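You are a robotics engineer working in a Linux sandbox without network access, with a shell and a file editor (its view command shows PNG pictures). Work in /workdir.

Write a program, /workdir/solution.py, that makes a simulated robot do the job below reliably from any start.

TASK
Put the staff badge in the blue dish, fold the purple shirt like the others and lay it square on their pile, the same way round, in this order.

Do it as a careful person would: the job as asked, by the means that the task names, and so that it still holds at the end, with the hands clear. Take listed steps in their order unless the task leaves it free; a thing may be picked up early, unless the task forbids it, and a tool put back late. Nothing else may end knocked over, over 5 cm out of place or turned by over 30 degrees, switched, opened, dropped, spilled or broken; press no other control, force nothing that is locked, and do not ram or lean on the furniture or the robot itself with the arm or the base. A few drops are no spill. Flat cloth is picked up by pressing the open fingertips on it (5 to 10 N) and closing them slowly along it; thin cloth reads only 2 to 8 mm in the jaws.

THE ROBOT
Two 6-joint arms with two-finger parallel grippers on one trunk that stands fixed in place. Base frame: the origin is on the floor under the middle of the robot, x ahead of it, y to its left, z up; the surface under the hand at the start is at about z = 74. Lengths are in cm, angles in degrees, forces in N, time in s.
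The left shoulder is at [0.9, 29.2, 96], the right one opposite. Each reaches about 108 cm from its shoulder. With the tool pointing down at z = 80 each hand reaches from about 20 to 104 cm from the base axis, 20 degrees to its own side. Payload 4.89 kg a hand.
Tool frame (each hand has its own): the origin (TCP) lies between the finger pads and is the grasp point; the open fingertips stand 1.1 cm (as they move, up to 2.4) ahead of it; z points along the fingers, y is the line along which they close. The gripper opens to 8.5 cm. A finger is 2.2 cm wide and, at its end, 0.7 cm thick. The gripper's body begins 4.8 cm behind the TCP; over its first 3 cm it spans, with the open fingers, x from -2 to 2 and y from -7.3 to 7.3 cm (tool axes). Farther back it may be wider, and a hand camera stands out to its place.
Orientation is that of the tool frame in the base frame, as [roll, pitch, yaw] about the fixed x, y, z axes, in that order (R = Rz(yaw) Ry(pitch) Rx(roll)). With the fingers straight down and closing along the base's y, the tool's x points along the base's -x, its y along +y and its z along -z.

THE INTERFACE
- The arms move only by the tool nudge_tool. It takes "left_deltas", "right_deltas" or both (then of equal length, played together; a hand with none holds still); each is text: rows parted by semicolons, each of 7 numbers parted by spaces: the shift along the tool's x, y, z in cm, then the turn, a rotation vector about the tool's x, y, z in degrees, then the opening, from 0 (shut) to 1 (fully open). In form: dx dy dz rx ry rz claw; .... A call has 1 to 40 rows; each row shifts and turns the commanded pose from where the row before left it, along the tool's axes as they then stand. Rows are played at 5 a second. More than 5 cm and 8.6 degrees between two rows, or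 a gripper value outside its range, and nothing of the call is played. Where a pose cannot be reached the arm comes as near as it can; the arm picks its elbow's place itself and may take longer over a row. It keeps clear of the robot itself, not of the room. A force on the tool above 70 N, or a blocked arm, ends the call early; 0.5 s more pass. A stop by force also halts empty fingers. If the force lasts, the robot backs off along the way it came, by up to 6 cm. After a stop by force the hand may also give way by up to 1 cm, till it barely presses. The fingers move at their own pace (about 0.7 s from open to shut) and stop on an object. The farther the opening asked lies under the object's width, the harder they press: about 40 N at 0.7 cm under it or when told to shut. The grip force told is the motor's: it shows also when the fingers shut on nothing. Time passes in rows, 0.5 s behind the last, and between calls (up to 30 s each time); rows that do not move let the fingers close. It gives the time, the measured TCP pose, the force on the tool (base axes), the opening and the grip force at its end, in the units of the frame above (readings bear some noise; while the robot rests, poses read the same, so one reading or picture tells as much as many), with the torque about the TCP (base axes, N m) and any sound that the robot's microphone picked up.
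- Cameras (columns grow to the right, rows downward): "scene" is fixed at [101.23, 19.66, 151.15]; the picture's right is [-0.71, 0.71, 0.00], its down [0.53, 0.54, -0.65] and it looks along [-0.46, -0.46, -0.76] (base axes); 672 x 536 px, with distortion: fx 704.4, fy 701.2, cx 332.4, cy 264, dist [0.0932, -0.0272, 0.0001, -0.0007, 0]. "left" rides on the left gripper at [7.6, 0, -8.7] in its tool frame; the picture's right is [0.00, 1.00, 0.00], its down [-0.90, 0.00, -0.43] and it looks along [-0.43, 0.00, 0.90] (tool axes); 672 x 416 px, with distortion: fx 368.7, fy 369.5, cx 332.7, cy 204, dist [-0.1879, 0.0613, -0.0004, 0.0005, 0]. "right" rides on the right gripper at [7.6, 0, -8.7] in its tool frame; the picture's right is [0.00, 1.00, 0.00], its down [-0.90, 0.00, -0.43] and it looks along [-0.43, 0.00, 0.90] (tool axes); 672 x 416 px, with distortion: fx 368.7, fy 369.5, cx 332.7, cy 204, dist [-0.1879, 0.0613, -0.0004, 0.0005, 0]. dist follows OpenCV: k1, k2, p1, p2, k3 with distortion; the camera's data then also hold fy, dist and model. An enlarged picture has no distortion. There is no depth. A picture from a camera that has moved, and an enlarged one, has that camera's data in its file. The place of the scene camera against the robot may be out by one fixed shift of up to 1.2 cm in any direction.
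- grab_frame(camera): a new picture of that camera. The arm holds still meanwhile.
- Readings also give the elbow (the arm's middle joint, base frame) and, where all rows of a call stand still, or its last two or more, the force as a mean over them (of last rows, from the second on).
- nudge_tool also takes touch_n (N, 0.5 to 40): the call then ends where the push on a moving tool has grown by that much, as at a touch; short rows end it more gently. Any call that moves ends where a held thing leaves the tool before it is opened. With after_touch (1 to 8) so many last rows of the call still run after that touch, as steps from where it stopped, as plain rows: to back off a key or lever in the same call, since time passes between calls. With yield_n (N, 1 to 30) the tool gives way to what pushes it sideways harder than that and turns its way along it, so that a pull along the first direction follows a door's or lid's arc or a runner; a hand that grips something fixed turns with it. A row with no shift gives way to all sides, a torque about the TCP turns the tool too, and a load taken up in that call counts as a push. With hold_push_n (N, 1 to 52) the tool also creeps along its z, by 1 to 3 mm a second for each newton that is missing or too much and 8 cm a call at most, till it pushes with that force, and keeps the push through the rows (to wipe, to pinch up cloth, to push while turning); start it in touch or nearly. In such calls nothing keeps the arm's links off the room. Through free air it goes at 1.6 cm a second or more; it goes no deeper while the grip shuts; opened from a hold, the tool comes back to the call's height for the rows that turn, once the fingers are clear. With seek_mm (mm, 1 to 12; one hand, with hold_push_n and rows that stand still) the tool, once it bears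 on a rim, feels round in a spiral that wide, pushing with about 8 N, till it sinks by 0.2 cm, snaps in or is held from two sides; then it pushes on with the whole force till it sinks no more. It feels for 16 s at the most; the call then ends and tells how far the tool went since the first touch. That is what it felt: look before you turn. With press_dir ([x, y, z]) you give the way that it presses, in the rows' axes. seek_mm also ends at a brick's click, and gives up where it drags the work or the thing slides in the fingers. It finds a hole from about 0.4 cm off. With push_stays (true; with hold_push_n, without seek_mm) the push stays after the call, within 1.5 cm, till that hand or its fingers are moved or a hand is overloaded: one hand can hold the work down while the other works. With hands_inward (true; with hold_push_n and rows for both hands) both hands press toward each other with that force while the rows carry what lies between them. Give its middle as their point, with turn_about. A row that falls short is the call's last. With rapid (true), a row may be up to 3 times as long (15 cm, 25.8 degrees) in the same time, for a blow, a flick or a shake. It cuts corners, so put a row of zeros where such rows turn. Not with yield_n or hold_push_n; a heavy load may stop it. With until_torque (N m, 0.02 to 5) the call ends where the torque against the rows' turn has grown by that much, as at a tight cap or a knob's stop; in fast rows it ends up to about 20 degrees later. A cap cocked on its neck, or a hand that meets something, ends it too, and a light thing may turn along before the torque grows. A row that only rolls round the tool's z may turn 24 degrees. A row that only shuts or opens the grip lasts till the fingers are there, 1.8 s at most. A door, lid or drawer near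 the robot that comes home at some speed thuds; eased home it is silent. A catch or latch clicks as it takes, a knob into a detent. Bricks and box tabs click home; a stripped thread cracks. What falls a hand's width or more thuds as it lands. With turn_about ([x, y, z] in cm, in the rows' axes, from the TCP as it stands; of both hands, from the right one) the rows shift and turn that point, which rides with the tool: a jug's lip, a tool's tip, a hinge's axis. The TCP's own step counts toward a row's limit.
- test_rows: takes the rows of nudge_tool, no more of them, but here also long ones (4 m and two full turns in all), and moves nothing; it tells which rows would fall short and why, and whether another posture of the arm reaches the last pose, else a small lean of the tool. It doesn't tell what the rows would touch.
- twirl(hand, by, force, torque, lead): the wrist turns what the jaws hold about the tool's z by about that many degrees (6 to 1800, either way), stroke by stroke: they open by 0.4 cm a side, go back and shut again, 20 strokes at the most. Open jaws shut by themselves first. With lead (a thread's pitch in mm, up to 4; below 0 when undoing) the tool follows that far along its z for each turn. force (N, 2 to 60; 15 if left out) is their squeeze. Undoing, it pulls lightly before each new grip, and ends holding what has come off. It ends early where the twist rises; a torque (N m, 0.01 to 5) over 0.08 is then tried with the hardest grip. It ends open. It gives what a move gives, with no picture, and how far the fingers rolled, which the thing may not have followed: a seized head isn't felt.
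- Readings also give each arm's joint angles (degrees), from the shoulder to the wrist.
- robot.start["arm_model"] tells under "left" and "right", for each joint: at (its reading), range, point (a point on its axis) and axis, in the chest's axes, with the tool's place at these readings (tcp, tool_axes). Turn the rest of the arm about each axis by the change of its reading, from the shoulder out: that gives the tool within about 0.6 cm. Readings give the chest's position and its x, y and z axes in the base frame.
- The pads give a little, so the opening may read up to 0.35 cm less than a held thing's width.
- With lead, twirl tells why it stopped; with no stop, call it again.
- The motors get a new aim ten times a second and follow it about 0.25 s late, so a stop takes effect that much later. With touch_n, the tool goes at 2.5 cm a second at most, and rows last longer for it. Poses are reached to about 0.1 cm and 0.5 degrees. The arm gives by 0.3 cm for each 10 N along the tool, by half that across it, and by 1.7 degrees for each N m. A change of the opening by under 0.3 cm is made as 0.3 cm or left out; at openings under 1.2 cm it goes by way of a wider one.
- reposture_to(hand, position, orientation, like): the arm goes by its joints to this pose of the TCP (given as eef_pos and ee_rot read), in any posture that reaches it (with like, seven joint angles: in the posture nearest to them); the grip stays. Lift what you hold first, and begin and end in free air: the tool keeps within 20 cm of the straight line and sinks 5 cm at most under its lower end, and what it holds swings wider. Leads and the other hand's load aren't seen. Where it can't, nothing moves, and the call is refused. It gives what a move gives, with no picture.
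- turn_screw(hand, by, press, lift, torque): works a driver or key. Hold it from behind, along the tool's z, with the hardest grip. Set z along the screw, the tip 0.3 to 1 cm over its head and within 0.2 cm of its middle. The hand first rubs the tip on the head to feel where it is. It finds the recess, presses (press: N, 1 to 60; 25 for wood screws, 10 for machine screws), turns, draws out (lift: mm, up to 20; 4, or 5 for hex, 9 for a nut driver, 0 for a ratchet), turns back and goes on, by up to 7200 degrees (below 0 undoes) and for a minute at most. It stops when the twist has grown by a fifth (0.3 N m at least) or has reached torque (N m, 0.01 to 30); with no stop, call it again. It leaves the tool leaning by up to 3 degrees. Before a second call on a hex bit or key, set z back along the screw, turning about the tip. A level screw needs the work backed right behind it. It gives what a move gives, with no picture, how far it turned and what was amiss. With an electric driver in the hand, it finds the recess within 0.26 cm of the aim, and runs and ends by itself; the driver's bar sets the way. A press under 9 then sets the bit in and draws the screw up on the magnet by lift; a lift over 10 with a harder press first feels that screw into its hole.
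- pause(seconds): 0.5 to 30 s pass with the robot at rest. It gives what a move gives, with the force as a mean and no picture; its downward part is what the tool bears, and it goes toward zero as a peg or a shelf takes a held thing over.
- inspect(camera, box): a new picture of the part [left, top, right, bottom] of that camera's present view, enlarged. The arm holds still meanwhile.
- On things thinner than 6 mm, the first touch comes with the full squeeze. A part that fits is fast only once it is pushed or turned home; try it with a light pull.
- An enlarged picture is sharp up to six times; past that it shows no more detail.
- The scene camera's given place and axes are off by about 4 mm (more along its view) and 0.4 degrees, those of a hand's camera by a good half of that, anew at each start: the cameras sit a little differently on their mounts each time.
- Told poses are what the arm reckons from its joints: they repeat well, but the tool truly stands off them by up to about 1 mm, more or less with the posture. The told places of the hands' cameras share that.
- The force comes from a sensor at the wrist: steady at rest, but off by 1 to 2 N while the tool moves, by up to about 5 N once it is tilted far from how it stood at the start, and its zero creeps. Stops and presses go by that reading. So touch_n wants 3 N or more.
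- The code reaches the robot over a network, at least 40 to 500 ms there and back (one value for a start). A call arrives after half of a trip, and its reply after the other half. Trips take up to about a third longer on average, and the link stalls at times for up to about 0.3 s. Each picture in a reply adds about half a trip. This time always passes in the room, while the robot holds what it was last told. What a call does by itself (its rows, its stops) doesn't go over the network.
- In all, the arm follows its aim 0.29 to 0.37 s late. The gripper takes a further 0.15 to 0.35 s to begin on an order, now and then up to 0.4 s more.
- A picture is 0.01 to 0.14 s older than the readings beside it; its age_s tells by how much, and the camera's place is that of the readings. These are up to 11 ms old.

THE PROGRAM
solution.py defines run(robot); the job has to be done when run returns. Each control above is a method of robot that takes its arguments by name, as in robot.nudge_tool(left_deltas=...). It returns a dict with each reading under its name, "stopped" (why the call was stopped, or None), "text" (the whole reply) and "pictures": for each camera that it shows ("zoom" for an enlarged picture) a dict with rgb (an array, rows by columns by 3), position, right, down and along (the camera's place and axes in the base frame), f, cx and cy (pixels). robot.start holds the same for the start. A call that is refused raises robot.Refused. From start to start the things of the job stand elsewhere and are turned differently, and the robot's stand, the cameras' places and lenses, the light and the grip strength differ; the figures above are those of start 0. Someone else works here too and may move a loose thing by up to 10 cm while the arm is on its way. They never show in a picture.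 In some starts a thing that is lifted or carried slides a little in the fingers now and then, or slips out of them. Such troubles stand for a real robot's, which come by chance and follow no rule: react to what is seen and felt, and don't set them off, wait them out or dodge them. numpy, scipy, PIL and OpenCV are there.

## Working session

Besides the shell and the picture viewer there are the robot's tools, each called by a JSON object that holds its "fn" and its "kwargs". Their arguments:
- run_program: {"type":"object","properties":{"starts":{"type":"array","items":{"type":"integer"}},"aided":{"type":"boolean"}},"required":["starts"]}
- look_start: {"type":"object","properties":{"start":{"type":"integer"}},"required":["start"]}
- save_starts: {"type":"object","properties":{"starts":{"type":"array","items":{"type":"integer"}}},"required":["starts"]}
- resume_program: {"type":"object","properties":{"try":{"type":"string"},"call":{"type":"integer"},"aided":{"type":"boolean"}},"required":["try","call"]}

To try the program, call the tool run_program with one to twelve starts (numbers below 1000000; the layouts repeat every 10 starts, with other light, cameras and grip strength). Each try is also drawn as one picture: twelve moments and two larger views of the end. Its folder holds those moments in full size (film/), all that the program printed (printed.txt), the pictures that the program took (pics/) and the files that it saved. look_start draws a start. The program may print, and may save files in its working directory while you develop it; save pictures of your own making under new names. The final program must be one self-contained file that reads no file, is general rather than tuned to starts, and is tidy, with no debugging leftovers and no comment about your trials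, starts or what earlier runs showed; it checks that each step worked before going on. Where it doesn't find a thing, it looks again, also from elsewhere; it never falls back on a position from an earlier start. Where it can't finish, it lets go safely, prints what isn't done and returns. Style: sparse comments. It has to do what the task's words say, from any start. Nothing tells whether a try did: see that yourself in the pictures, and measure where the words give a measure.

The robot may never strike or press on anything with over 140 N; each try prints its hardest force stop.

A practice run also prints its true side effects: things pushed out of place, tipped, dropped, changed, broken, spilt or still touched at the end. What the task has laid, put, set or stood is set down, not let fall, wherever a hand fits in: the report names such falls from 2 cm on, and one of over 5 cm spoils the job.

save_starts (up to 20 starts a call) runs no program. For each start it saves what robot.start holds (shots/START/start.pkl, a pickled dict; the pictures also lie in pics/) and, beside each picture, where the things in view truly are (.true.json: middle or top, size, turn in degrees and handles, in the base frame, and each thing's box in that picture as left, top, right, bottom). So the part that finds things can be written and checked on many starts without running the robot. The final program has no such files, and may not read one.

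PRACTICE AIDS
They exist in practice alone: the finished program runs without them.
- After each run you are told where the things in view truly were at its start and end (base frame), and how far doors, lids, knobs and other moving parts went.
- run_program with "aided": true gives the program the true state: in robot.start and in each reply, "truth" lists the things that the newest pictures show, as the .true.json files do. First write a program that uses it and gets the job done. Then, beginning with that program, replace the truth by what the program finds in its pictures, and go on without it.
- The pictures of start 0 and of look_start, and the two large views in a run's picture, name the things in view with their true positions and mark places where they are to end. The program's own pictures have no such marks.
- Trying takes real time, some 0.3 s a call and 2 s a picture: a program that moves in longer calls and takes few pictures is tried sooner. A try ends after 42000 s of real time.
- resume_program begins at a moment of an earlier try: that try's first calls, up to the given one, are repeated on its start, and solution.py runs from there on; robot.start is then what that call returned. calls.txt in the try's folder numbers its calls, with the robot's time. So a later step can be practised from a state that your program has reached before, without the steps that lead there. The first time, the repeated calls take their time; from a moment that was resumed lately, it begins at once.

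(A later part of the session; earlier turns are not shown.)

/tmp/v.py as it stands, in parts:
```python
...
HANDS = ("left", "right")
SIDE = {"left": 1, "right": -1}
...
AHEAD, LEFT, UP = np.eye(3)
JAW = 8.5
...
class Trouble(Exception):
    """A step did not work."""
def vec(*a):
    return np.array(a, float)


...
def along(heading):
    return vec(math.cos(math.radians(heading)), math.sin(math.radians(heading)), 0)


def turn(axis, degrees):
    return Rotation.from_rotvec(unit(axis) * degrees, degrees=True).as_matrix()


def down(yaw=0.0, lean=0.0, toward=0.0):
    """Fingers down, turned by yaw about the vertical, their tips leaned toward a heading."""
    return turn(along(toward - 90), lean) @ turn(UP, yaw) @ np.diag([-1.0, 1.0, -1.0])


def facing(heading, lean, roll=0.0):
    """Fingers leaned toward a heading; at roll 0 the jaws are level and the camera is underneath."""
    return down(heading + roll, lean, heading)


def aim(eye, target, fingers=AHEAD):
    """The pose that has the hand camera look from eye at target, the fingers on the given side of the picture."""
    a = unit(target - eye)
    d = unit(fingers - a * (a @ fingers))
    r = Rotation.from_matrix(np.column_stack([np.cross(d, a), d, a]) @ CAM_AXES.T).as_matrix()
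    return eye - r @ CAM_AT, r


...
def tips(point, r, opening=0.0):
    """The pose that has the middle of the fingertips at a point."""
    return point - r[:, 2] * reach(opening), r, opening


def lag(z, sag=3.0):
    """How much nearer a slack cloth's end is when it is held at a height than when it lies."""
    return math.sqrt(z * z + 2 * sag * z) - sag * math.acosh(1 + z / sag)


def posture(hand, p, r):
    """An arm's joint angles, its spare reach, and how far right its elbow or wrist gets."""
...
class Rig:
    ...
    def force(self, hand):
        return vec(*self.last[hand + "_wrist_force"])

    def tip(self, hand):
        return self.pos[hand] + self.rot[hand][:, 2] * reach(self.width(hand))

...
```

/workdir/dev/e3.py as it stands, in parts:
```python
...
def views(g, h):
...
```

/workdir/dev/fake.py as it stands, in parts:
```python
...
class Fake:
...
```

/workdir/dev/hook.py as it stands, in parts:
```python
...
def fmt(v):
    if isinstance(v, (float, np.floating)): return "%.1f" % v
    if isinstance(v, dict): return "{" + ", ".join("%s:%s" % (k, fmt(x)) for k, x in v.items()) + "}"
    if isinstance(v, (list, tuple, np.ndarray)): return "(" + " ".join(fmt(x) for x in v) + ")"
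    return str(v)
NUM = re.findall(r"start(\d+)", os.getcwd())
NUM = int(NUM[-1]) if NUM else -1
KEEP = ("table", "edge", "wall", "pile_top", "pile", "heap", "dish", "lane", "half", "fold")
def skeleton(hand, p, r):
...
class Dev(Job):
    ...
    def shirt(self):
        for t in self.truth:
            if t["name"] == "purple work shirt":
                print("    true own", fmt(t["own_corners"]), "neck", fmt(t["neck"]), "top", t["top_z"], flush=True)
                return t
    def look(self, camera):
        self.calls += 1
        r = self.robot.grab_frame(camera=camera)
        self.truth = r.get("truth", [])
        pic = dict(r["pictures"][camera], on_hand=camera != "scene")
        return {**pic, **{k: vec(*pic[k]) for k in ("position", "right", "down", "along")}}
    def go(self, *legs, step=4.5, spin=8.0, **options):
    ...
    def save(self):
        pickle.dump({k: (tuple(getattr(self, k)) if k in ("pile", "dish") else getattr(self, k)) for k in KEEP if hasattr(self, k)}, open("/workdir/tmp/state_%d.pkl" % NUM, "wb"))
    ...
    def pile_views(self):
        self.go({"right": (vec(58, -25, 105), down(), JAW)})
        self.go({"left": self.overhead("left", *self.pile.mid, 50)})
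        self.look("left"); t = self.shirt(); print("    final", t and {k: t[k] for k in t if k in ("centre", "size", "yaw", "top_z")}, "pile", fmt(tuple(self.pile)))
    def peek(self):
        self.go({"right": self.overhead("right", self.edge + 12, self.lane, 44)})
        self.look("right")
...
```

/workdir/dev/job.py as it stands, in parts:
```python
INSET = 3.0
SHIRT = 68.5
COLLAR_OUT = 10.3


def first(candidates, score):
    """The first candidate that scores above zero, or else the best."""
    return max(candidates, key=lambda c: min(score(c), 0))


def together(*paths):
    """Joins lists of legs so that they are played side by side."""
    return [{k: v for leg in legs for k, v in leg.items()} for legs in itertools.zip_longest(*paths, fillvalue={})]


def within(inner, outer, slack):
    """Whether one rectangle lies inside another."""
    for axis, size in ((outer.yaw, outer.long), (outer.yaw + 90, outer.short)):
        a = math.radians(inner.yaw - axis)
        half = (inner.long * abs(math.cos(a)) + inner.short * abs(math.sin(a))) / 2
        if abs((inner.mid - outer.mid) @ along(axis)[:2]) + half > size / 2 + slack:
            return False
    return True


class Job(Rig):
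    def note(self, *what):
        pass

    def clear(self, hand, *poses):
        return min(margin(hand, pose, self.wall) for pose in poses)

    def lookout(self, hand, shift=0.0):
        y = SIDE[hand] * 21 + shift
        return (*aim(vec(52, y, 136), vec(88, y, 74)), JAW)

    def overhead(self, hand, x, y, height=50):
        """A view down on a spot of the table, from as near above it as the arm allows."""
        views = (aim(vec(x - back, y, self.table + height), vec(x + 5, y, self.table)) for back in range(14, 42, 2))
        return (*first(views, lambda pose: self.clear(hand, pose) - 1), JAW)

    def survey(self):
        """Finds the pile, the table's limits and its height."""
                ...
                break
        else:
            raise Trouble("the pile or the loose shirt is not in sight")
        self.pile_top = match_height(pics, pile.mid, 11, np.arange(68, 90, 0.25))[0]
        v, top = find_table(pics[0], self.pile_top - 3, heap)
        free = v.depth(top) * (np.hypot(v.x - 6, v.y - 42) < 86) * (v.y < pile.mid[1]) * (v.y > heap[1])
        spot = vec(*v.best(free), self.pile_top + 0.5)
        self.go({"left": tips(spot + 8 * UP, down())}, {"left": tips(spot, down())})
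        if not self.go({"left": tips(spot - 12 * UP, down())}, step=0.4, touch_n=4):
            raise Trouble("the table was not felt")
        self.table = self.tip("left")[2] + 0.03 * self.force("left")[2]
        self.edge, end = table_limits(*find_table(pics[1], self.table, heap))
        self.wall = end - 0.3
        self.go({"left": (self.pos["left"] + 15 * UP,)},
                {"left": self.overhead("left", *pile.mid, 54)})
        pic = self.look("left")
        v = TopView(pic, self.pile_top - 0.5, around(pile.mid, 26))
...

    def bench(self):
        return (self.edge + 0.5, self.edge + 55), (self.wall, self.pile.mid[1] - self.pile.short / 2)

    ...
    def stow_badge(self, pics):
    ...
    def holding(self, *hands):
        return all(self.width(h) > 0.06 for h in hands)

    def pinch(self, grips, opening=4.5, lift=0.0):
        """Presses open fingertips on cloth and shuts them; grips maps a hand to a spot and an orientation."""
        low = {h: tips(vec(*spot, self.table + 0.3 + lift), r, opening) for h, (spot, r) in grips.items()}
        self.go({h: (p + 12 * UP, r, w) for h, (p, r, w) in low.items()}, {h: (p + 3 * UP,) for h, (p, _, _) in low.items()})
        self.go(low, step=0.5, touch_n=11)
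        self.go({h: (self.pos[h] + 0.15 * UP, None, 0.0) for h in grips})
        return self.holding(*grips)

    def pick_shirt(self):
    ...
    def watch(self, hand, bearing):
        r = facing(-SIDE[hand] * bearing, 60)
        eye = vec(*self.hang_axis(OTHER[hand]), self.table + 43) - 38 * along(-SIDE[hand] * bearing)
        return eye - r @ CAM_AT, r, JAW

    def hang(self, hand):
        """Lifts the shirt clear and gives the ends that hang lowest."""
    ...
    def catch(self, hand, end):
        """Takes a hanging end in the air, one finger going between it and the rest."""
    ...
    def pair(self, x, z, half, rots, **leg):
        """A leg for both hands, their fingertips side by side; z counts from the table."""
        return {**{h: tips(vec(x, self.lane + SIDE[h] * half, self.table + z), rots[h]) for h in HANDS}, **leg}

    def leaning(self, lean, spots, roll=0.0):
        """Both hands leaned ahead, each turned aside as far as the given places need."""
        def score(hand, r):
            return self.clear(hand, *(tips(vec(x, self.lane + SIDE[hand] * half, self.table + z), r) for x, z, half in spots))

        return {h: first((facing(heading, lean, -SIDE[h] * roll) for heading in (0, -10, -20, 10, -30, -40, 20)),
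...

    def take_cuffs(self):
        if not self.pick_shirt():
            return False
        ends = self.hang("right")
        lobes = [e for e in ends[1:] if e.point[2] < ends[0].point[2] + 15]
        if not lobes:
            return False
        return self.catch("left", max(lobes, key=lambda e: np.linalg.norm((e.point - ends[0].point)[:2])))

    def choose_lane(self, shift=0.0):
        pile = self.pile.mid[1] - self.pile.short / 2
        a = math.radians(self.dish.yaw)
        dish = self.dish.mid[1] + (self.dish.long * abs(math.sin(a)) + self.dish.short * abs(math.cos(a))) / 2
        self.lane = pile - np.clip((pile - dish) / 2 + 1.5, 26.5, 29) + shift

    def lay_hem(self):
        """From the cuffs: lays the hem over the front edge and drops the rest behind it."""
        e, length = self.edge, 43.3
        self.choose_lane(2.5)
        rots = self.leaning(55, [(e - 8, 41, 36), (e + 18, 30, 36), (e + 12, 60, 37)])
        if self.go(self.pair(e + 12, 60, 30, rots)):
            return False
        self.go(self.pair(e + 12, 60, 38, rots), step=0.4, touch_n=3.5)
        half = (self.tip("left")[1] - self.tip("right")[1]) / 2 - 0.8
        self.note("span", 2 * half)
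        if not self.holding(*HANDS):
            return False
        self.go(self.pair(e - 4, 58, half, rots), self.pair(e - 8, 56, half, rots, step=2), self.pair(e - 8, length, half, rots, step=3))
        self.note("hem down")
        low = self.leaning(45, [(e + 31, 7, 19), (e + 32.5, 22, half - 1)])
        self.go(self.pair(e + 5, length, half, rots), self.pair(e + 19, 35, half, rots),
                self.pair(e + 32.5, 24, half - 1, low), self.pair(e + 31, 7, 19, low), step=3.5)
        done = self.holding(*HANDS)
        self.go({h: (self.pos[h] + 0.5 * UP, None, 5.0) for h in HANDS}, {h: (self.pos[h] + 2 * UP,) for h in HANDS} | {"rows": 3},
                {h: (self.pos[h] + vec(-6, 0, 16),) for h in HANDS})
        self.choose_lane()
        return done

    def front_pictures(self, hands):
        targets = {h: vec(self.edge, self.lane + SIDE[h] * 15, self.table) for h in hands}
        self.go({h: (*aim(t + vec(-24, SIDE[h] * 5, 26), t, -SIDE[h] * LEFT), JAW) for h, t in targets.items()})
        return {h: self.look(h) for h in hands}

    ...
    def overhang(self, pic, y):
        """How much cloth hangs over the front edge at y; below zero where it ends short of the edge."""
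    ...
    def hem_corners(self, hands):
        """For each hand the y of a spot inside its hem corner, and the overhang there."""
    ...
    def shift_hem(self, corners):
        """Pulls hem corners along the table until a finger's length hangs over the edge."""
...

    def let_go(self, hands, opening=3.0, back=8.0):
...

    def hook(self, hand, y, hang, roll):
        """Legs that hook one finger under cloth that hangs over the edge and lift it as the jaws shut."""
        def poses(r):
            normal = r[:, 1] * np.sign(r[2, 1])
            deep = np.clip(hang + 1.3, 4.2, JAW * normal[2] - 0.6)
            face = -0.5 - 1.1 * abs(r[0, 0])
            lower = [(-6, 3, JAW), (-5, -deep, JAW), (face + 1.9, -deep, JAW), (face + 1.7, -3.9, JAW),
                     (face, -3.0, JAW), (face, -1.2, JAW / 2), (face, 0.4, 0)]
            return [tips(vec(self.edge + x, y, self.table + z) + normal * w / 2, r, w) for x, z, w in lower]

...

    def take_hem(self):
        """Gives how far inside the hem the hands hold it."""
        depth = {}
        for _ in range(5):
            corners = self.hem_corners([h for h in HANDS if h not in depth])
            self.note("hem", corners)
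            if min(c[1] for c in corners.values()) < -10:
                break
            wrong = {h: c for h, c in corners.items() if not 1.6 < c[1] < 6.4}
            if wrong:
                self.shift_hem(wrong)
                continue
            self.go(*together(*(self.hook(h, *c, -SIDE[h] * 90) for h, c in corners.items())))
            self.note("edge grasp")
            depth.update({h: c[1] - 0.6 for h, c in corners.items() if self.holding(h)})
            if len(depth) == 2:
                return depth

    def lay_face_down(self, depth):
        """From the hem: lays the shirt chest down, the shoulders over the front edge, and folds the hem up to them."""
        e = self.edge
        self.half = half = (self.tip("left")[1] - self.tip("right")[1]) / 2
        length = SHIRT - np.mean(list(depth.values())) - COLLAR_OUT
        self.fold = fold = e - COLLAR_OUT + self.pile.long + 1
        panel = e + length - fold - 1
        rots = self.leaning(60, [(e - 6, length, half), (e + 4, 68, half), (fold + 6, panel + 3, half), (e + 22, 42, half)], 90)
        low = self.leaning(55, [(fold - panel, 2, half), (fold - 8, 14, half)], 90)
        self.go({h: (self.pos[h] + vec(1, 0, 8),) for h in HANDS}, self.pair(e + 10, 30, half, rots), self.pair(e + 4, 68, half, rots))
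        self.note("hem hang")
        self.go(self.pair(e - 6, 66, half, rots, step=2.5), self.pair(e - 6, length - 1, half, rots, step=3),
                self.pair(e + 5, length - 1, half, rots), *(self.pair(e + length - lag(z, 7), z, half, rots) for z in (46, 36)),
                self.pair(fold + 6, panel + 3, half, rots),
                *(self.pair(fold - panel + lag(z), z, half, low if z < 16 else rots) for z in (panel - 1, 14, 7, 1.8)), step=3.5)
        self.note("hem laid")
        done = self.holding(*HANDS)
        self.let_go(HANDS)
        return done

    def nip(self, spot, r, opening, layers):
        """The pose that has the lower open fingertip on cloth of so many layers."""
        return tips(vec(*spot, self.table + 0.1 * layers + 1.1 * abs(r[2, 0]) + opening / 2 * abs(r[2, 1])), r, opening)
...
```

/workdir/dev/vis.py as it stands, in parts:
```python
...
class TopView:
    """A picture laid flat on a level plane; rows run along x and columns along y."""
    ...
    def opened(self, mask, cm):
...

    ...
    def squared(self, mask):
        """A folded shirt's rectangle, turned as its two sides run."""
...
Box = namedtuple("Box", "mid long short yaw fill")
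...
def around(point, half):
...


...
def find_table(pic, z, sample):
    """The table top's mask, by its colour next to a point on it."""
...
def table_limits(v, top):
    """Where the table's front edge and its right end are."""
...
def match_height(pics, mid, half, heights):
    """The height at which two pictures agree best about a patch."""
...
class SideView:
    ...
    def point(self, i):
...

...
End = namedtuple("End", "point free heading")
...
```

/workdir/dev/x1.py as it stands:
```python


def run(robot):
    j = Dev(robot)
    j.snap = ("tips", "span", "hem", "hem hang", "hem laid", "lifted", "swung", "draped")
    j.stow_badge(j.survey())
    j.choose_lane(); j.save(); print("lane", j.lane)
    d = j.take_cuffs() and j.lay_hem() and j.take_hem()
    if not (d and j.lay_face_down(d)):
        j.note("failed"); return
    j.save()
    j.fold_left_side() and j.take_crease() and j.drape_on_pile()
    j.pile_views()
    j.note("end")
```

```bash
cd /workdir/dev; python3 - <<'E'
s=open('job.py').read()
def rep(a,b,n=1):
    global s
    assert s.count(a)>=1,a
    s=s.replace(a,b) if n==0 else s.replace(a,b,n)
def cut(a,b,new):
    global s
    i=s.index(a); j=s.index(b,i) if b else len(s)
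    s=s[:i]+new+s[j:]
rep('COLLAR_OUT = 10.3','COLLAR_OUT = 6.8\nSIDE_GRASP = False')
rep('''def first(candidates''','''def need(condition, otherwise):
    if not condition:
        raise Trouble(otherwise)


def first(candidates''')
cut('''        if not self.go({"left": tips(spot - 12''','''    def bench''','''        need(self.go({"left": tips(spot - 12 * UP, down())}, step=0.4, touch_n=4), "the table was not felt")
        self.table = self.tip("left")[2] + 0.03 * self.force("left")[2]
        self.edge, end = table_limits(*find_table(pics[1], self.table, heap))
        self.wall = end - 0.3
        self.feel_edge(spot[1])
        self.go({"left": (self.pos["left"] + vec(-2, 0, 20),)}, {"left": self.overhead("left", *pile.mid, 54)})
        pic = self.look("left")
        self.pile_top = match_height([pics[0], pic], pile.mid, 11, self.pile_top + np.arange(-2, 2, 0.1))[0] + 0.1
        v = TopView(pic, self.pile_top, around(pile.mid, 26))
        self.pile = v.squared(v.blobs(v.cloth, 300)[0])
        self.width_wanted, self.length_wanted = self.pile.short + 1.3, self.pile.long + 0.9
        self.beside_pile = self.pile.mid[1] - self.pile.short / 2 - 0.7
        self.heap = heap
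        self.note("survey", self.table, self.edge, self.wall, self.pile_top, self.pile, heap)
        return pics

    def feel_edge(self, y):
        front = vec(self.edge - 4, y, self.table)
        self.go({"left": (self.pos["left"] + 8 * UP,)}, *({"left": tips(front + z * UP, down())} for z in (8, -2)))
        need(self.go({"left": (self.pos["left"] + 6 * AHEAD,)}, step=0.3, touch_n=3.5), "the table's edge was not felt")
        self.note("edge", self.edge)
        self.edge = self.tip("left")[0] + 1.1
        self.go({"left": (self.pos["left"] - 1.5 * AHEAD,)})

''')
rep("(self.wall, self.pile.mid[1] - self.pile.short / 2)","(self.wall, self.beside_pile)")
rep('''        return all(self.width(h) > 0.06 for h in hands)
''','''        return all(0.06 < self.width(h) < 2.2 for h in hands)

    def carry(self, *legs, **options):
        """Moves with the cloth in both hands, and makes sure that it stays there."""
        stopped = self.go(*legs, **options)
        need(not stopped and self.holding(*HANDS), "the shirt slipped or snagged")
''')
rep('''        pile = self.pile.mid[1] - self.pile.short / 2
        a = math''','''        a = math''')
rep("self.lane = pile - np.clip((pile - dish) / 2 + 1.5, 26.5, 29) + shift","self.lane = self.beside_pile - np.clip((self.beside_pile - dish) / 2 + 1.5, 26.5, 29) + shift")
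cut("    def take_cuffs","    def choose_lane",'''    def take_cuffs(self):
        need(self.pick_shirt(), "the shirt could not be picked up")
        ends = self.hang("right")
        lobes = [e for e in ends[1:] if e.point[2] < ends[0].point[2] + 15]
        need(lobes, "no cuff hangs free")
        need(self.catch("left", max(lobes, key=lambda e: np.linalg.norm((e.point - ends[0].point)[:2]))), "no cuff was caught")

''')
rep("e, length = self.edge, 43.3","e, length = self.edge, 44.8")
rep('''        if self.go(self.pair(e + 12, 60, 30, rots)):
            return False
''','''        self.carry(self.pair(e + 12, 60, 30, rots))
''')
rep('''        if not self.holding(*HANDS):
            return False
        self.go(self.pair(e - 4, 58''','''        self.carry(self.pair(e - 4, 58''')
rep("        self.go(self.pair(e + 5, length, half, rots), self.pair(e + 19, 35, half, rots),\n                self.pair(e + 32.5, 24","        self.carry(self.pair(e + 5, length, half, rots), self.pair(e + 19, 36.5, half, rots),\n                   self.pair(e + 32.5, 25")
rep('''        done = self.holding(*HANDS)
        self.go({h: (self.pos[h] + 0.5''','''        self.go({h: (self.pos[h] + 0.5''')
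rep('''        self.choose_lane()
        return done
''','''        self.choose_lane()
''')
rep('''        self.go({h: (*aim(t + vec(-24, SIDE[h] * 5, 26), t, -SIDE[h] * LEFT), JAW) for h, t in targets.items()})''',
'''        views = {h: [(*aim(t + vec(-24, SIDE[h] * u, 26), t, -SIDE[h] * LEFT), JAW) for u in (5, 1, -3)] for h, t in targets.items()}
        self.go({h: first(views[h], lambda pose: self.clear(h, pose) - 1) for h in hands})''')
rep("face = -0.5 - 1.1","face = -0.6 - 1.1")
cut("    def take_hem","",'''    def take_hem(self):
        """Gives how far inside the hem the hands hold it."""
        for tries_left in range(4, -1, -1):
            corners = self.hem_corners(HANDS)
            self.note("hem", corners)
            hangs = [hang for _, hang in corners.values()]
            need(min(hangs) > -10 and max(hangs) < 16, "the hem does not lie at the table's edge")
            if min(hangs) < 1.6 or max(hangs) > (6.5 if tries_left > 2 else 7.2):
                self.shift_hem(corners)
                continue
            stopped = self.go(*together(*(self.hook(h, *c, -SIDE[h] * 90) for h, c in corners.items())))
            self.note("edge grasp")
            if not stopped and self.holding(*HANDS):
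                return np.mean(hangs) - 0.6
            self.let_go(HANDS, 6.0, 12)
        raise Trouble("the hem could not be taken")

    def lay_face_down(self, depth):
        """From the hem: lays the shirt chest down, the shoulders over the front edge, and folds the hem up to them."""
        e = self.edge
        self.half = half = (self.tip("left")[1] - self.tip("right")[1]) / 2
        length = SHIRT - depth - COLLAR_OUT
        self.fold = fold = e - COLLAR_OUT + self.length_wanted
        panel = e + length - fold - 4.4
        rots = self.leaning(60, [(e - 6, length, half), (e + 4, 68, half), (fold + 4.5, panel + 4, half), (e + 24, 46, half)], 90)
        low = self.leaning(55, [(fold - panel, 2, half), (fold - 8, 14, half)], 90)
        self.carry({h: (self.pos[h] + vec(1, 0, 8),) for h in HANDS}, self.pair(e + 10, 30, half, rots), self.pair(e + 4, 68, half, rots))
        self.note("hem hang")
        self.carry(self.pair(e - 6, 66, half, rots, step=2.5), self.pair(e - 6, length - 1, half, rots, step=3),
                   self.pair(e + 5, length - 1, half, rots), *(self.pair(e + length - lag(z, 7), z, half, rots) for z in (48, 38)),
                   self.pair(fold + 4.5, panel + 4, half, rots),
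                   *(self.pair(fold - panel + lag(z), z, half, low if z < 16 else rots) for z in (panel - 2, 14, 7, 1.8)), step=3.5)
        self.note("hem laid")
        self.let_go(HANDS)

    def reaching(self, hand, point, r, opening=0.0, toward=None):
        """The pose with the fingertips at a point, leaned away from the shoulder as far as the reach needs."""
        if toward is None:
            toward = math.degrees(math.atan2(point[1] - SIDE[hand] * 42, point[0] - 6))
        poses = (tips(point, turn(along(toward - 90), lean) @ r, opening) for lean in range(0, 75, 3))
        return first(poses, lambda p: self.clear(hand, p) - 0.8)

    def left_outline(self):
        """Looks down on the doubled shirt; gives the y of its left edge at the far and at the near end."""
        self.go({"right": self.overhead("right", self.fold - 14, self.lane + 10, 42)})
        v = TopView(self.look("right"), self.table + 1, ((self.edge - 1, self.fold + 10), (self.lane - 9, self.beside_pile - 1.2)))
        blobs = v.blobs(v.opened(v.cloth, 0.5), 100)
        need(blobs, "the doubled shirt is not in sight")
        fold = np.median(np.where(blobs[0], v.x, 0).max(0)[abs(v.y[0] - self.lane) < 9]) - 0.2
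        need(abs(fold - self.fold) < 4, "the cross fold is out of place")
        self.fold = fold
        rim = np.where(blobs[0], v.y, self.lane).max(1)
        return [np.median(rim[abs(v.x[:, 0] - x) < 1.5]) for x in (fold - 2.6, self.edge + 0.5)]

    def edge_pinch(self, hand, x, rim, depth, yaw, tilt):
        """The pose for a pinch across the left edge, the outer fingertip pressing on the table."""
        opening = (depth + 1.0) / math.cos(math.radians(tilt))
        spot = vec(x, min(rim + 1.0, self.beside_pile - 2.4) - (depth + 1.0) / 2, self.table)
        r = self.reaching(hand, spot + UP, down(yaw, tilt, -90), opening, 0)[1]
        return tips(spot + UP * (1.1 * abs(r[2, 0]) + opening / 2 * abs(r[2, 1]) - 0.2), r, opening)

    def press_and_shut(self, poses):
        self.go(poses, step=0.5, touch_n=12)
        self.note("pressed")
        self.go({h: (self.pos[h] + 0.15 * UP, None, 0.0) for h in poses})

    def fold_left_side(self):
        """The left hand takes the shoulder, the right hand the far corner, and both carry the side over."""
        crease = self.lane + self.width_wanted / 2
        pic = self.front_pictures(["left"])["left"]
        spots = [(self.lane + u, self.overhang(pic, self.lane + u)) for u in np.arange(18.5, 22.1, 0.5)]
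        shoulder = min(spots, key=lambda s: abs(s[1] - 4.5) + 0.4 * abs(s[0] - self.lane - 20.5))
        self.note("overhangs", [self.overhang(pic, self.lane + u) for u in (0, 4, 7, 10, 14, 17, 20, 23, 26)], shoulder)
        self.shoulder_out = self.overhang(pic, crease - 1)
        self.go({"left": (self.pos["left"] + vec(0, 16, 0),)})
        rim = self.left_outline()[0]
        p, r, opening = pose = self.edge_pinch("right", self.fold - 2.4, rim, 3.0, 0, 6)
        self.note("rim", rim - self.lane, self.fold - self.edge)
        self.go(*together([{"right": (p + 12 * UP, r, opening)}, {"right": (p + 3 * UP,)}], self.hook("left", *shoulder, 90)))
        self.press_and_shut({"right": pose})
        self.note("corner")
        need(self.holding(*HANDS), "the side could not be taken")

        def arc(hand, inside, angle):
            x, y, _ = self.tip(hand)
            radius, a = y - inside - crease, math.radians(angle)
            return vec(x, crease + radius * math.cos(a), self.table + radius * math.sin(a) + 0.8 + angle / 120)

        self.carry(*({"right": self.reaching("right", arc("right", 1.2, angle), down(-angle / 12, 0.28 * angle, 75), toward=0),
                      "left": tips(arc("left", 0, angle), self.rot["left"] @ turn(UP, angle))}
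                     for angle in (45, 90, 135, 180)), step=2.5)
        self.note("folded")
        self.let_go(HANDS, 2.5)
        self.go({"right": (self.pos["right"] + 12 * UP,), "left": (self.pos["left"] + vec(-2, 18, 10),)})

    def take_crease(self):
        """Pinches both ends of the crease."""
        far, near = self.left_outline()
        self.note("outline", far - self.lane, near - self.lane, self.fold - self.edge)
        near = np.clip(near, far - 1.5, far + 1.0)
        poses = {"right": self.edge_pinch("right", self.fold - 2.4, far, 4.2, 168, 18)}
        if SIDE_GRASP:
            r = facing(-74, 65, 90)
            at = vec(self.edge - 1.8, near - 3.4, self.table - 1.1)
            p, s, w = poses["right"]
            self.go({"left": tips(at + vec(-9, 12, 10), r, JAW), "right": (p + vec(-3, -4, 14), s, w)},
                    {"left": tips(at + vec(-4, 7.5, 0), r, JAW), "right": (p + 4 * UP,)}, {"left": tips(at + vec(-1, 4, 0), r, JAW)},
                    {"left": tips(at, r, JAW), "step": 2.5}, {"left": tips(at + 2.1 * UP, r), "rows": 4}, {"rows": 2})
        else:
            poses["left"] = self.edge_pinch("left", self.edge + max(0.8, 5.8 - self.shoulder_out), near, 4.2, 10, 18)
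            self.go({h: (p + vec(-3, SIDE[h] * 4, 14), r, w) for h, (p, r, w) in poses.items()},
                    {h: (p + 4 * UP,) for h, (p, _, _) in poses.items()})
        self.press_and_shut(poses)
        self.note("crease")
        need(self.holding(*HANDS), "the crease could not be taken")

    def drape_on_pile(self):
        """Swings the shirt round by its crease and drapes it on the pile, which makes the second side fold."""
        pile, depth, width = self.pile, 3.4, self.width_wanted
        span = np.linalg.norm((self.tip("left") - self.tip("right"))[:2]) - 0.5
        start = (self.tip("left") + self.tip("right")) / 2
        ahead, left = along(pile.yaw), along(pile.yaw + 90)
        end = vec(*pile.mid, self.pile_top) + (span / 2 + 2.5 - pile.long / 2) * ahead + (width / 2 - depth) * left

        def both(mid, heading, tilts=None):
            spread = 14 + 18 * abs(math.cos(math.radians(heading)))
            poses = {}
            for h, yaw, tilt in zip(HANDS, (heading - 175, max(heading - 15, 0)), tilts or (spread, spread)):
                options = (self.reaching(h, mid + SIDE[h] * span / 2 * along(heading), down(yaw + more, tilt, -SIDE[h] * 90))
                           for more in range(0, 45, 5))
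                poses[h] = first(options, lambda p: min(self.clear(h, p), 1 if posture(h, *p[:2])[0][5] * SIDE[h] < 100 else -9))
            return poses

        high = self.pile_top + 51
        body = width - 1.6
        side = self.half + INSET + width / 2 - 2.4
        landing = 2 * body - side - 4
        over = end - (landing - 2) * left
        self.carry({h: (self.pos[h] + vec(0, -3, 6),) for h in HANDS}, both(start + vec(-1, -8, 18), 180, (30, 20)),
                   both(start + vec(-3, -11, 36), 170), step=3)
        self.note("lifted")
        swing = vec(self.edge + 8, self.lane + 10, high)
        self.carry(*(both(swing + (vec(*over[:2], high) - swing) * (1 - h / 180) ** 2, h) for h in (140, 105, 70, 35)),
                   both(vec(*over[:2], high), pile.yaw), {"rows": 4}, step=3.5)
        self.note("swung")
        path = [(landing, side + 1), (body + 3, body + 3), (body - 2, body - 2.5)]
        legs = [both(end - u * left + z * UP, pile.yaw) for u, z in path]
        for u, z in ((16, 15.5), (9, 8.5), (4, 4.5), (0, 2.3)):
            legs.append(both(end - u * left + z * UP, pile.yaw, (32, 10 + z)))
            if SIDE_GRASP:
                legs[-1]["left"] = self.reaching("left", end - u * left + z * UP + span / 2 * ahead, facing(-56, 62 - z, -90))
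        self.carry(*legs, step=2.5)
        self.note("draped")
        p, back = dict(self.pos), -self.rot["left"][:, 2]
        self.go({"left": (p["left"] + 0.3 * UP, None, 3.5), "right": (p["right"], None, 4.0)}, {"rows": 2},
                {"left": (p["left"] + 1.5 * back + vec(0, 0.7, 0),), "right": (p["right"] + vec(0, 1, 1),), "rows": 3},
                {"left": (p["left"] + 4 * back + vec(0, 2.5, -0.5),), "right": (p["right"] + vec(-1, 1.5, 4),), "rows": 3},
                {"left": (p["left"] + 6 * back + vec(-3, 3, 9),), "right": (p["right"] + vec(-7, -3, 14),)})
''')
open('job.py','w').write(s)

h=open('hook.py').read()
h=h.replace('"half", "fold")','"half", "fold", "width_wanted", "length_wanted", "beside_pile", "shoulder_out")')
h=h.replace('''    def peek(self):''','''        m = vec(*self.pile.mid, self.pile_top)
        self.go({"left": (*aim(m + vec(-16, 22, 44), m + vec(2, 0, 0)), JAW), "right": (*aim(m + vec(-6, -48, 13), m + vec(0, 0, 0), -UP), JAW)})
        self.look("right")
        self.go({"left": (*aim(m + vec(-40, 6, 14), m + vec(0, 0, 0), -LEFT), JAW)})
        self.look("left")
    def peek(self):''')
open('hook.py','w').write(h)
open('x1.py','w').write('''

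def run(robot):
    global COLLAR_OUT, SIDE_GRASP
    COLLAR_OUT, SIDE_GRASP = VARIANT.get(NUM, (6.8, False))
    print("variant", COLLAR_OUT, SIDE_GRASP)
    j = Dev(robot)
    j.snap = ("hem hang", "hem laid", "corner", "folded", "crease", "lifted", "swung", "draped")
    try:
        j.stow_badge(j.survey())
        j.choose_lane(); j.save(); print("lane", j.lane)
        j.take_cuffs(); j.lay_hem()
        j.lay_face_down(j.take_hem())
        j.save()
        j.fold_left_side(); j.save(); j.take_crease(); j.drape_on_pile()
        j.pile_views()
    except Trouble as t:
        print("TROUBLE", t); j.look("scene"); j.shirt()
    j.note("end")

VARIANT = {40: (6.3, False), 41: (7.3, False), 42: (6.3, False), 43: (7.3, False), 44: (6.3, False), 46: (7.3, False), 47: (7.3, False), 49: (6.3, False),
           45: (8.0, True), 48: (8.0, True), 50: (8.0, True), 53: (8.0, True)}
''')
E
cat fake.py
```

```text
"""Kinematic stand-in: checks rows, reach and time, with vision replaced by known numbers."""
import sys, pickle, json, runpy, numpy as np
from scipy.spatial.transform import Rotation
class Fake:
    class Refused(Exception): pass
    def __init__(s, n):
        s.start = pickle.load(open(f"/workdir/shots/{n}/start.pkl", "rb"))
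        s.things = {}
        for c in ("scene", "left", "right"):
            for t in json.load(open(f"/workdir/shots/{n}/pics/000_{c}.true.json"))["things"]: s.things.setdefault(t["name"], t)
        s.off = np.array(s.things['purple work shirt']['centre'][:2]) - (84.8, -19.8)
        s.st = dict(s.start); s.t = 0; s.floor = 0.3
    def nudge_tool(s, **kw):
        st = dict(s.st); n = 0; st["stopped"] = None
        for h in ("left", "right"):
            if h + "_deltas" in kw:
                p = np.array(st[h + "_eef_pos"]); r = Rotation.from_euler("xyz", st[h + "_ee_rot"], degrees=True).as_matrix()
                rows = kw[h + "_deltas"].split(";"); n = len(rows); assert n <= 40
                k = 3 if kw.get("rapid") else 1
                for row in rows:
                    v = np.array(row.split(), float)
                    assert np.linalg.norm(v[:3]) <= 5 * k and (np.linalg.norm(v[3:6]) <= 8.6 * k) and 0 <= v[6] <= 1, row
                    p = p + r @ v[:3]; r = r @ Rotation.from_rotvec(v[3:6], degrees=True).as_matrix()
                st[h + "_eef_pos"] = list(p); st[h + "_ee_rot"] = list(Rotation.from_matrix(r).as_euler("xyz", degrees=True)); st[h + "_grip_width"] = max(s.floor, v[6] * 8.5)
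        s.t += n * 0.2 + 0.9; st["t"] = s.t; s.st = st
        return st
    def grab_frame(s, camera): return s.start
    def pause(s, seconds): return s.st
```

```bash
cd /workdir/dev; cat > chk5.py <<'E'
import sys, glob, numpy as np, io, contextlib
from fake import Fake
G={}; exec(open('/workdir/solution.py').read(),G); globals().update({k:v for k,v in G.items() if k!='load'})
show=[int(a) for a in sys.argv[1:] if a[0]!='-']
for num in (show or list(G['VARIANT'])):
    n=num%10; G['NUM']=num
    f=Fake(n); o=f.off
    class T(Dev):
        check=True
        def survey(s):
            s.table=74; s.edge=59.9+o[0]; s.wall=-58.5+o[1]; s.pile_top=77.2; s.pile=Box(vec(78.95,28.9)+o,35.1,27.25,1.4,.9); s.heap=vec(84.8,-19.6)+o
            s.width_wanted, s.length_wanted = s.pile.short + 1.3, s.pile.long + 0.9
            s.beside_pile = s.pile.mid[1] - s.pile.short / 2 - 0.7
            s.go({h:s.lookout(h) for h in HANDS}); f.floor=3.4; return [1]
        def pick_shirt(s):
            f.floor=.3
            s.go({"right": (s.pos["right"] + vec(0, 6, 6),)},{"right": s.overhead("right", s.heap[0] - 3, max(s.heap[1] + 8, s.wall + 26))})
            s.go({"left": s.watch("left", 30)})
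            return s.pinch({"right": (vec(77.5,-9.5)+o, down())})
        def hem_corners(s,hands):
            Dev.hem_corners(s,hands); s.k=getattr(s,'k',0)+1
            return {h:(s.lane+SIDE[h]*20,4.5 if s.k>1 else 7.5) for h in hands}
        def save(s): pass
        def left_outline(s):
            s.go({"right": s.overhead("right", s.fold - 14, s.lane + 10, 42)}); s.kk=getattr(s,'kk',0)+1
            return [s.lane+(24.5 if s.kk==1 else 14.3)]*2
        def overhang(s,*a): return 4.5
        def note(s,*a):
            Dev.note(s,*a); print('      q', *(fmt(posture(h,s.pos[h],s.rot[h])[0]) +' z'+fmt(s.rot[h][:,2]*10)+' y'+fmt(s.rot[h][:,1]*10) for h in HANDS))
    b,d=f.things['staff badge'],f.things['dish']
    B=Box(vec(*b['centre'][:2]),5.6,3.4,b['yaw'],1); D=Box(vec(*d['top'][:2]),12,9,(d['yaw']+180)%180-90,1)
    def fb(pic,z,box,plain=False):
        if abs(z-75.3)<.01: return B._replace(mid=D.mid,yaw=D.yaw+90)
        return B if z<76 else None
    G['find_badge']=fb; G['find_dish']=lambda *a:D
    G['hanging_ends']=lambda *a:[End(vec(64,-15,100),5,-80),End(vec(74,-4,107),5,(-68,-92)[n%2])]
    G['Dev']=T
    buf=io.StringIO()
    with contextlib.redirect_stdout(buf): G['run'](f)
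    L=buf.getvalue().split('\n')
    print(num,round(f.t),); print('\n'.join(l for l in L if 'WARN' in l or 'TROUBLE' in l))
    if show: print('\n'.join(l[:170] for l in L[-34:]))
E
cat core.py vis.py job.py hook.py x1.py > ../solution.py; python3 chk5.py 42 
```

```text
42 211
    WARN #68 near row 23/24 (-1.6 w3 w2)
    WARN #69 near row 8/9 (-1.6 w3 w2)
    WARN #70 near row 0/1 (-1.6 w3 w2)
    WARN #73 near row 2/53 (-1.9 w3 w2)
    WARN #80 left row 11/12 m -1.3 (84.7 43.0 90.4) (-26.8 55.4 92.5 210.3 28.7 -174.8) spare 25.2 right 57.8
    WARN #84 right row 15/18 m -5.3 (76.8 -15.4 86.6) (-9.2 52.3 78.6 60.2 2.2 8.5) spare 18.5 right -52.1
#51 t109 r1 hem laid || l (71.0 3.1 75.8) w0.30 F(0.0 0.0 0.0) | r (71.0 -36.9 75.8) w0.30 F(0.0 0.0 0.0)
      q (28.7 56.5 101.1 209.0 113.2 -72.6) z(8.2 0.0 -5.7) y(5.7 0.0 8.2) (-11.2 52.2 124.9 231.5 80.8 -96.5) z(8.2 -0.0 -5.7) y(-5.7 -0.0 -8.2)
#55 t113 r1 overhangs (4.5 4.5 4.5 4.5 4.5 4.5 4.5 4.5 4.5) (3.6 4.5) || l (48.8 -1.2 91.5) w8.50 F(0.0 0.0 0.0) | r (64.4 -36.9 80.4) w3.00 F(0.0 0.0 0.0)
      q (49.0 25.7 109.5 151.0 133.2 -40.4) z(6.5 3.0 -7.0) y(7.3 -0.0 6.8) (-13.3 43.7 137.3 235.3 79.1 -97.8) z(8.2 -0.0 -5.7) y(-5.7 -0.0 -8.2)
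#57 t118 r1 rim 24.5 29.7 || l (48.8 14.8 91.5) w8.50 F(0.0 0.0 0.0) | r (74.0 -6.9 106.1) w8.50 F(0.0 0.0 0.0)
      q (35.0 14.6 131.3 173.1 128.0 -57.7) z(6.5 3.0 -7.0) y(7.3 -0.0 6.8) (17.1 38.9 47.6 85.4 89.7 17.1) z(-0.2 -0.0 -10.0) y(0.0 10.0 -0.0)
#60 t131 r1 pressed || l (64.3 3.6 74.4) w0.30 F(0.0 0.0 0.0) | r (92.2 5.2 74.4) w4.02 F(0.0 0.0 0.0)
      q (33.8 66.3 104.7 237.4 121.5 102.9) z(9.4 -0.0 -3.4) y(-3.4 0.0 -9.4) (25.0 79.8 22.6 122.0 105.4 23.6) z(4.0 -1.0 -9.1) y(0.4 9.9 -1.0)
#61 t132 r1 corner || l (64.3 3.6 74.4) w0.30 F(0.0 0.0 0.0) | r (92.3 5.2 74.4) w0.30 F(0.0 0.0 0.0)
      q (33.8 66.3 104.7 237.4 121.5 102.9) z(9.4 -0.0 -3.4) y(-3.4 0.0 -9.4) (25.0 79.7 22.6 121.9 105.4 23.6) z(4.0 -1.0 -9.1) y(0.4 9.9 -1.0)
#63 t138 r1 folded || l (64.3 -8.9 76.3) w0.30 F(0.0 0.0 0.0) | r (92.3 -9.3 76.3) w0.30 F(0.0 0.0 0.0)
      q (44.1 67.3 89.3 219.7 130.8 -71.7) z(9.4 -0.0 -3.4) y(3.4 -0.0 9.4) (-0.3 66.9 57.8 141.7 41.8 22.3) z(2.0 7.4 -6.4) y(1.6 6.2 7.7)
#67 t144 r1 outline 14.3 14.3 29.7 || l (54.8 9.1 89.0) w2.50 F(0.0 0.0 0.0) | r (74.0 -6.9 106.1) w8.50 F(0.0 0.0 0.0)
      q (34.8 41.7 129.5 237.3 122.5 -76.6) z(9.4 -0.0 -3.4) y(3.4 -0.0 9.4) (17.1 38.9 47.6 85.4 89.7 17.1) z(-0.2 0.0 -10.0) y(0.0 10.0 0.0)
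    WARN #68 near row 23/24 (-1.6 w3 w2)
    WARN #69 near row 8/9 (-1.6 w3 w2)
#69 t152 r1 pressed || l (66.2 -4.2 74.7) w5.47 F(0.0 0.0 0.0) | r (92.2 -4.2 74.8) w5.47 F(0.0 0.0 0.0)
      q (21.5 47.2 85.3 139.3 73.3 32.5) z(-0.0 -3.1 -9.5) y(-1.7 9.4 -3.0) (21.8 78.5 22.9 111.3 113.3 -145.3) z(2.9 -3.1 -9.0) y(-2.9 -9.3 2.2)
    WARN #70 near row 0/1 (-1.6 w3 w2)
#70 t154 r1 crease || l (66.2 -4.4 74.5) w0.30 F(0.0 0.0 0.0) | r (92.3 -4.4 74.6) w0.30 F(0.0 0.0 0.0)
      q (21.5 47.0 85.3 139.1 73.3 32.5) z(-0.0 -3.1 -9.5) y(-1.7 9.4 -3.0) (21.8 78.4 22.9 111.1 113.3 -145.3) z(2.9 -3.1 -9.0) y(-2.9 -9.3 2.2)
    WARN #73 near row 2/53 (-1.9 w3 w2)
#73 t166 r1 lifted || l (63.6 -13.1 110.5) w0.30 F(0.0 0.0 0.0) | r (88.9 -17.6 110.5) w0.30 F(0.0 0.0 0.0)
      q (24.6 29.2 64.4 108.0 61.4 23.3) z(-0.0 -5.3 -8.5) y(0.9 8.5 -5.2) (-2.3 52.0 22.4 75.8 57.3 167.3) z(0.4 5.4 -8.4) y(2.0 -8.3 -5.2)
#76 t181 r2 swung || l (94.6 22.0 128.2) w0.30 F(0.0 0.0 0.0) | r (69.0 21.4 128.2) w0.30 F(0.0 0.0 0.0)
      q (-9.6 38.8 58.9 168.9 37.3 -166.9) z(7.0 -6.9 -2.0) y(-5.5 -6.9 4.6) (27.2 41.8 26.4 99.5 57.6 33.3) z(1.5 6.8 -7.2) y(-1.1 7.4 6.7)
#78 t189 r2 draped || l (94.2 35.0 79.5) w0.30 F(0.0 0.0 0.0) | r (68.6 34.4 79.5) w0.30 F(0.0 0.0 0.0)
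      q (-18.7 73.1 72.0 212.9 36.0 -168.4) z(7.8 -5.9 -2.2) y(-4.4 -7.6 4.9) (39.9 75.1 22.7 114.7 78.9 40.9) z(1.0 3.3 -9.4) y(-0.3 9.4 3.3)
    WARN #80 left row 11/12 m -1.3 (84.7 43.0 90.4) (-26.8 55.4 92.5 210.3 28.7 -174.8) spare 25.2 right 57.8
    final None pile ((84.0 23.9) 35.1 27.2 1.4 0.9)
    WARN #84 right row 15/18 m -5.3 (76.8 -15.4 86.6) (-9.2 52.3 78.6 60.2 2.2 8.5) spare 18.5 right -52.1
#87 t211 r2 end || l (54.9 25.6 87.4) w8.50 F(0.0 0.0 0.0) | r (79.3 -13.2 84.5) w8.50 F(0.0 0.0 0.0)
      q (20.4 46.4 136.3 249.7 126.4 -81.8) z(9.0 3.0 -3.2) y(3.3 -0.0 9.4) (-7.6 92.1 19.0 -66.3 10.4 -87.3) z(1.2 9.8 1.8) y(9.9 -1.2 -0.0)
```

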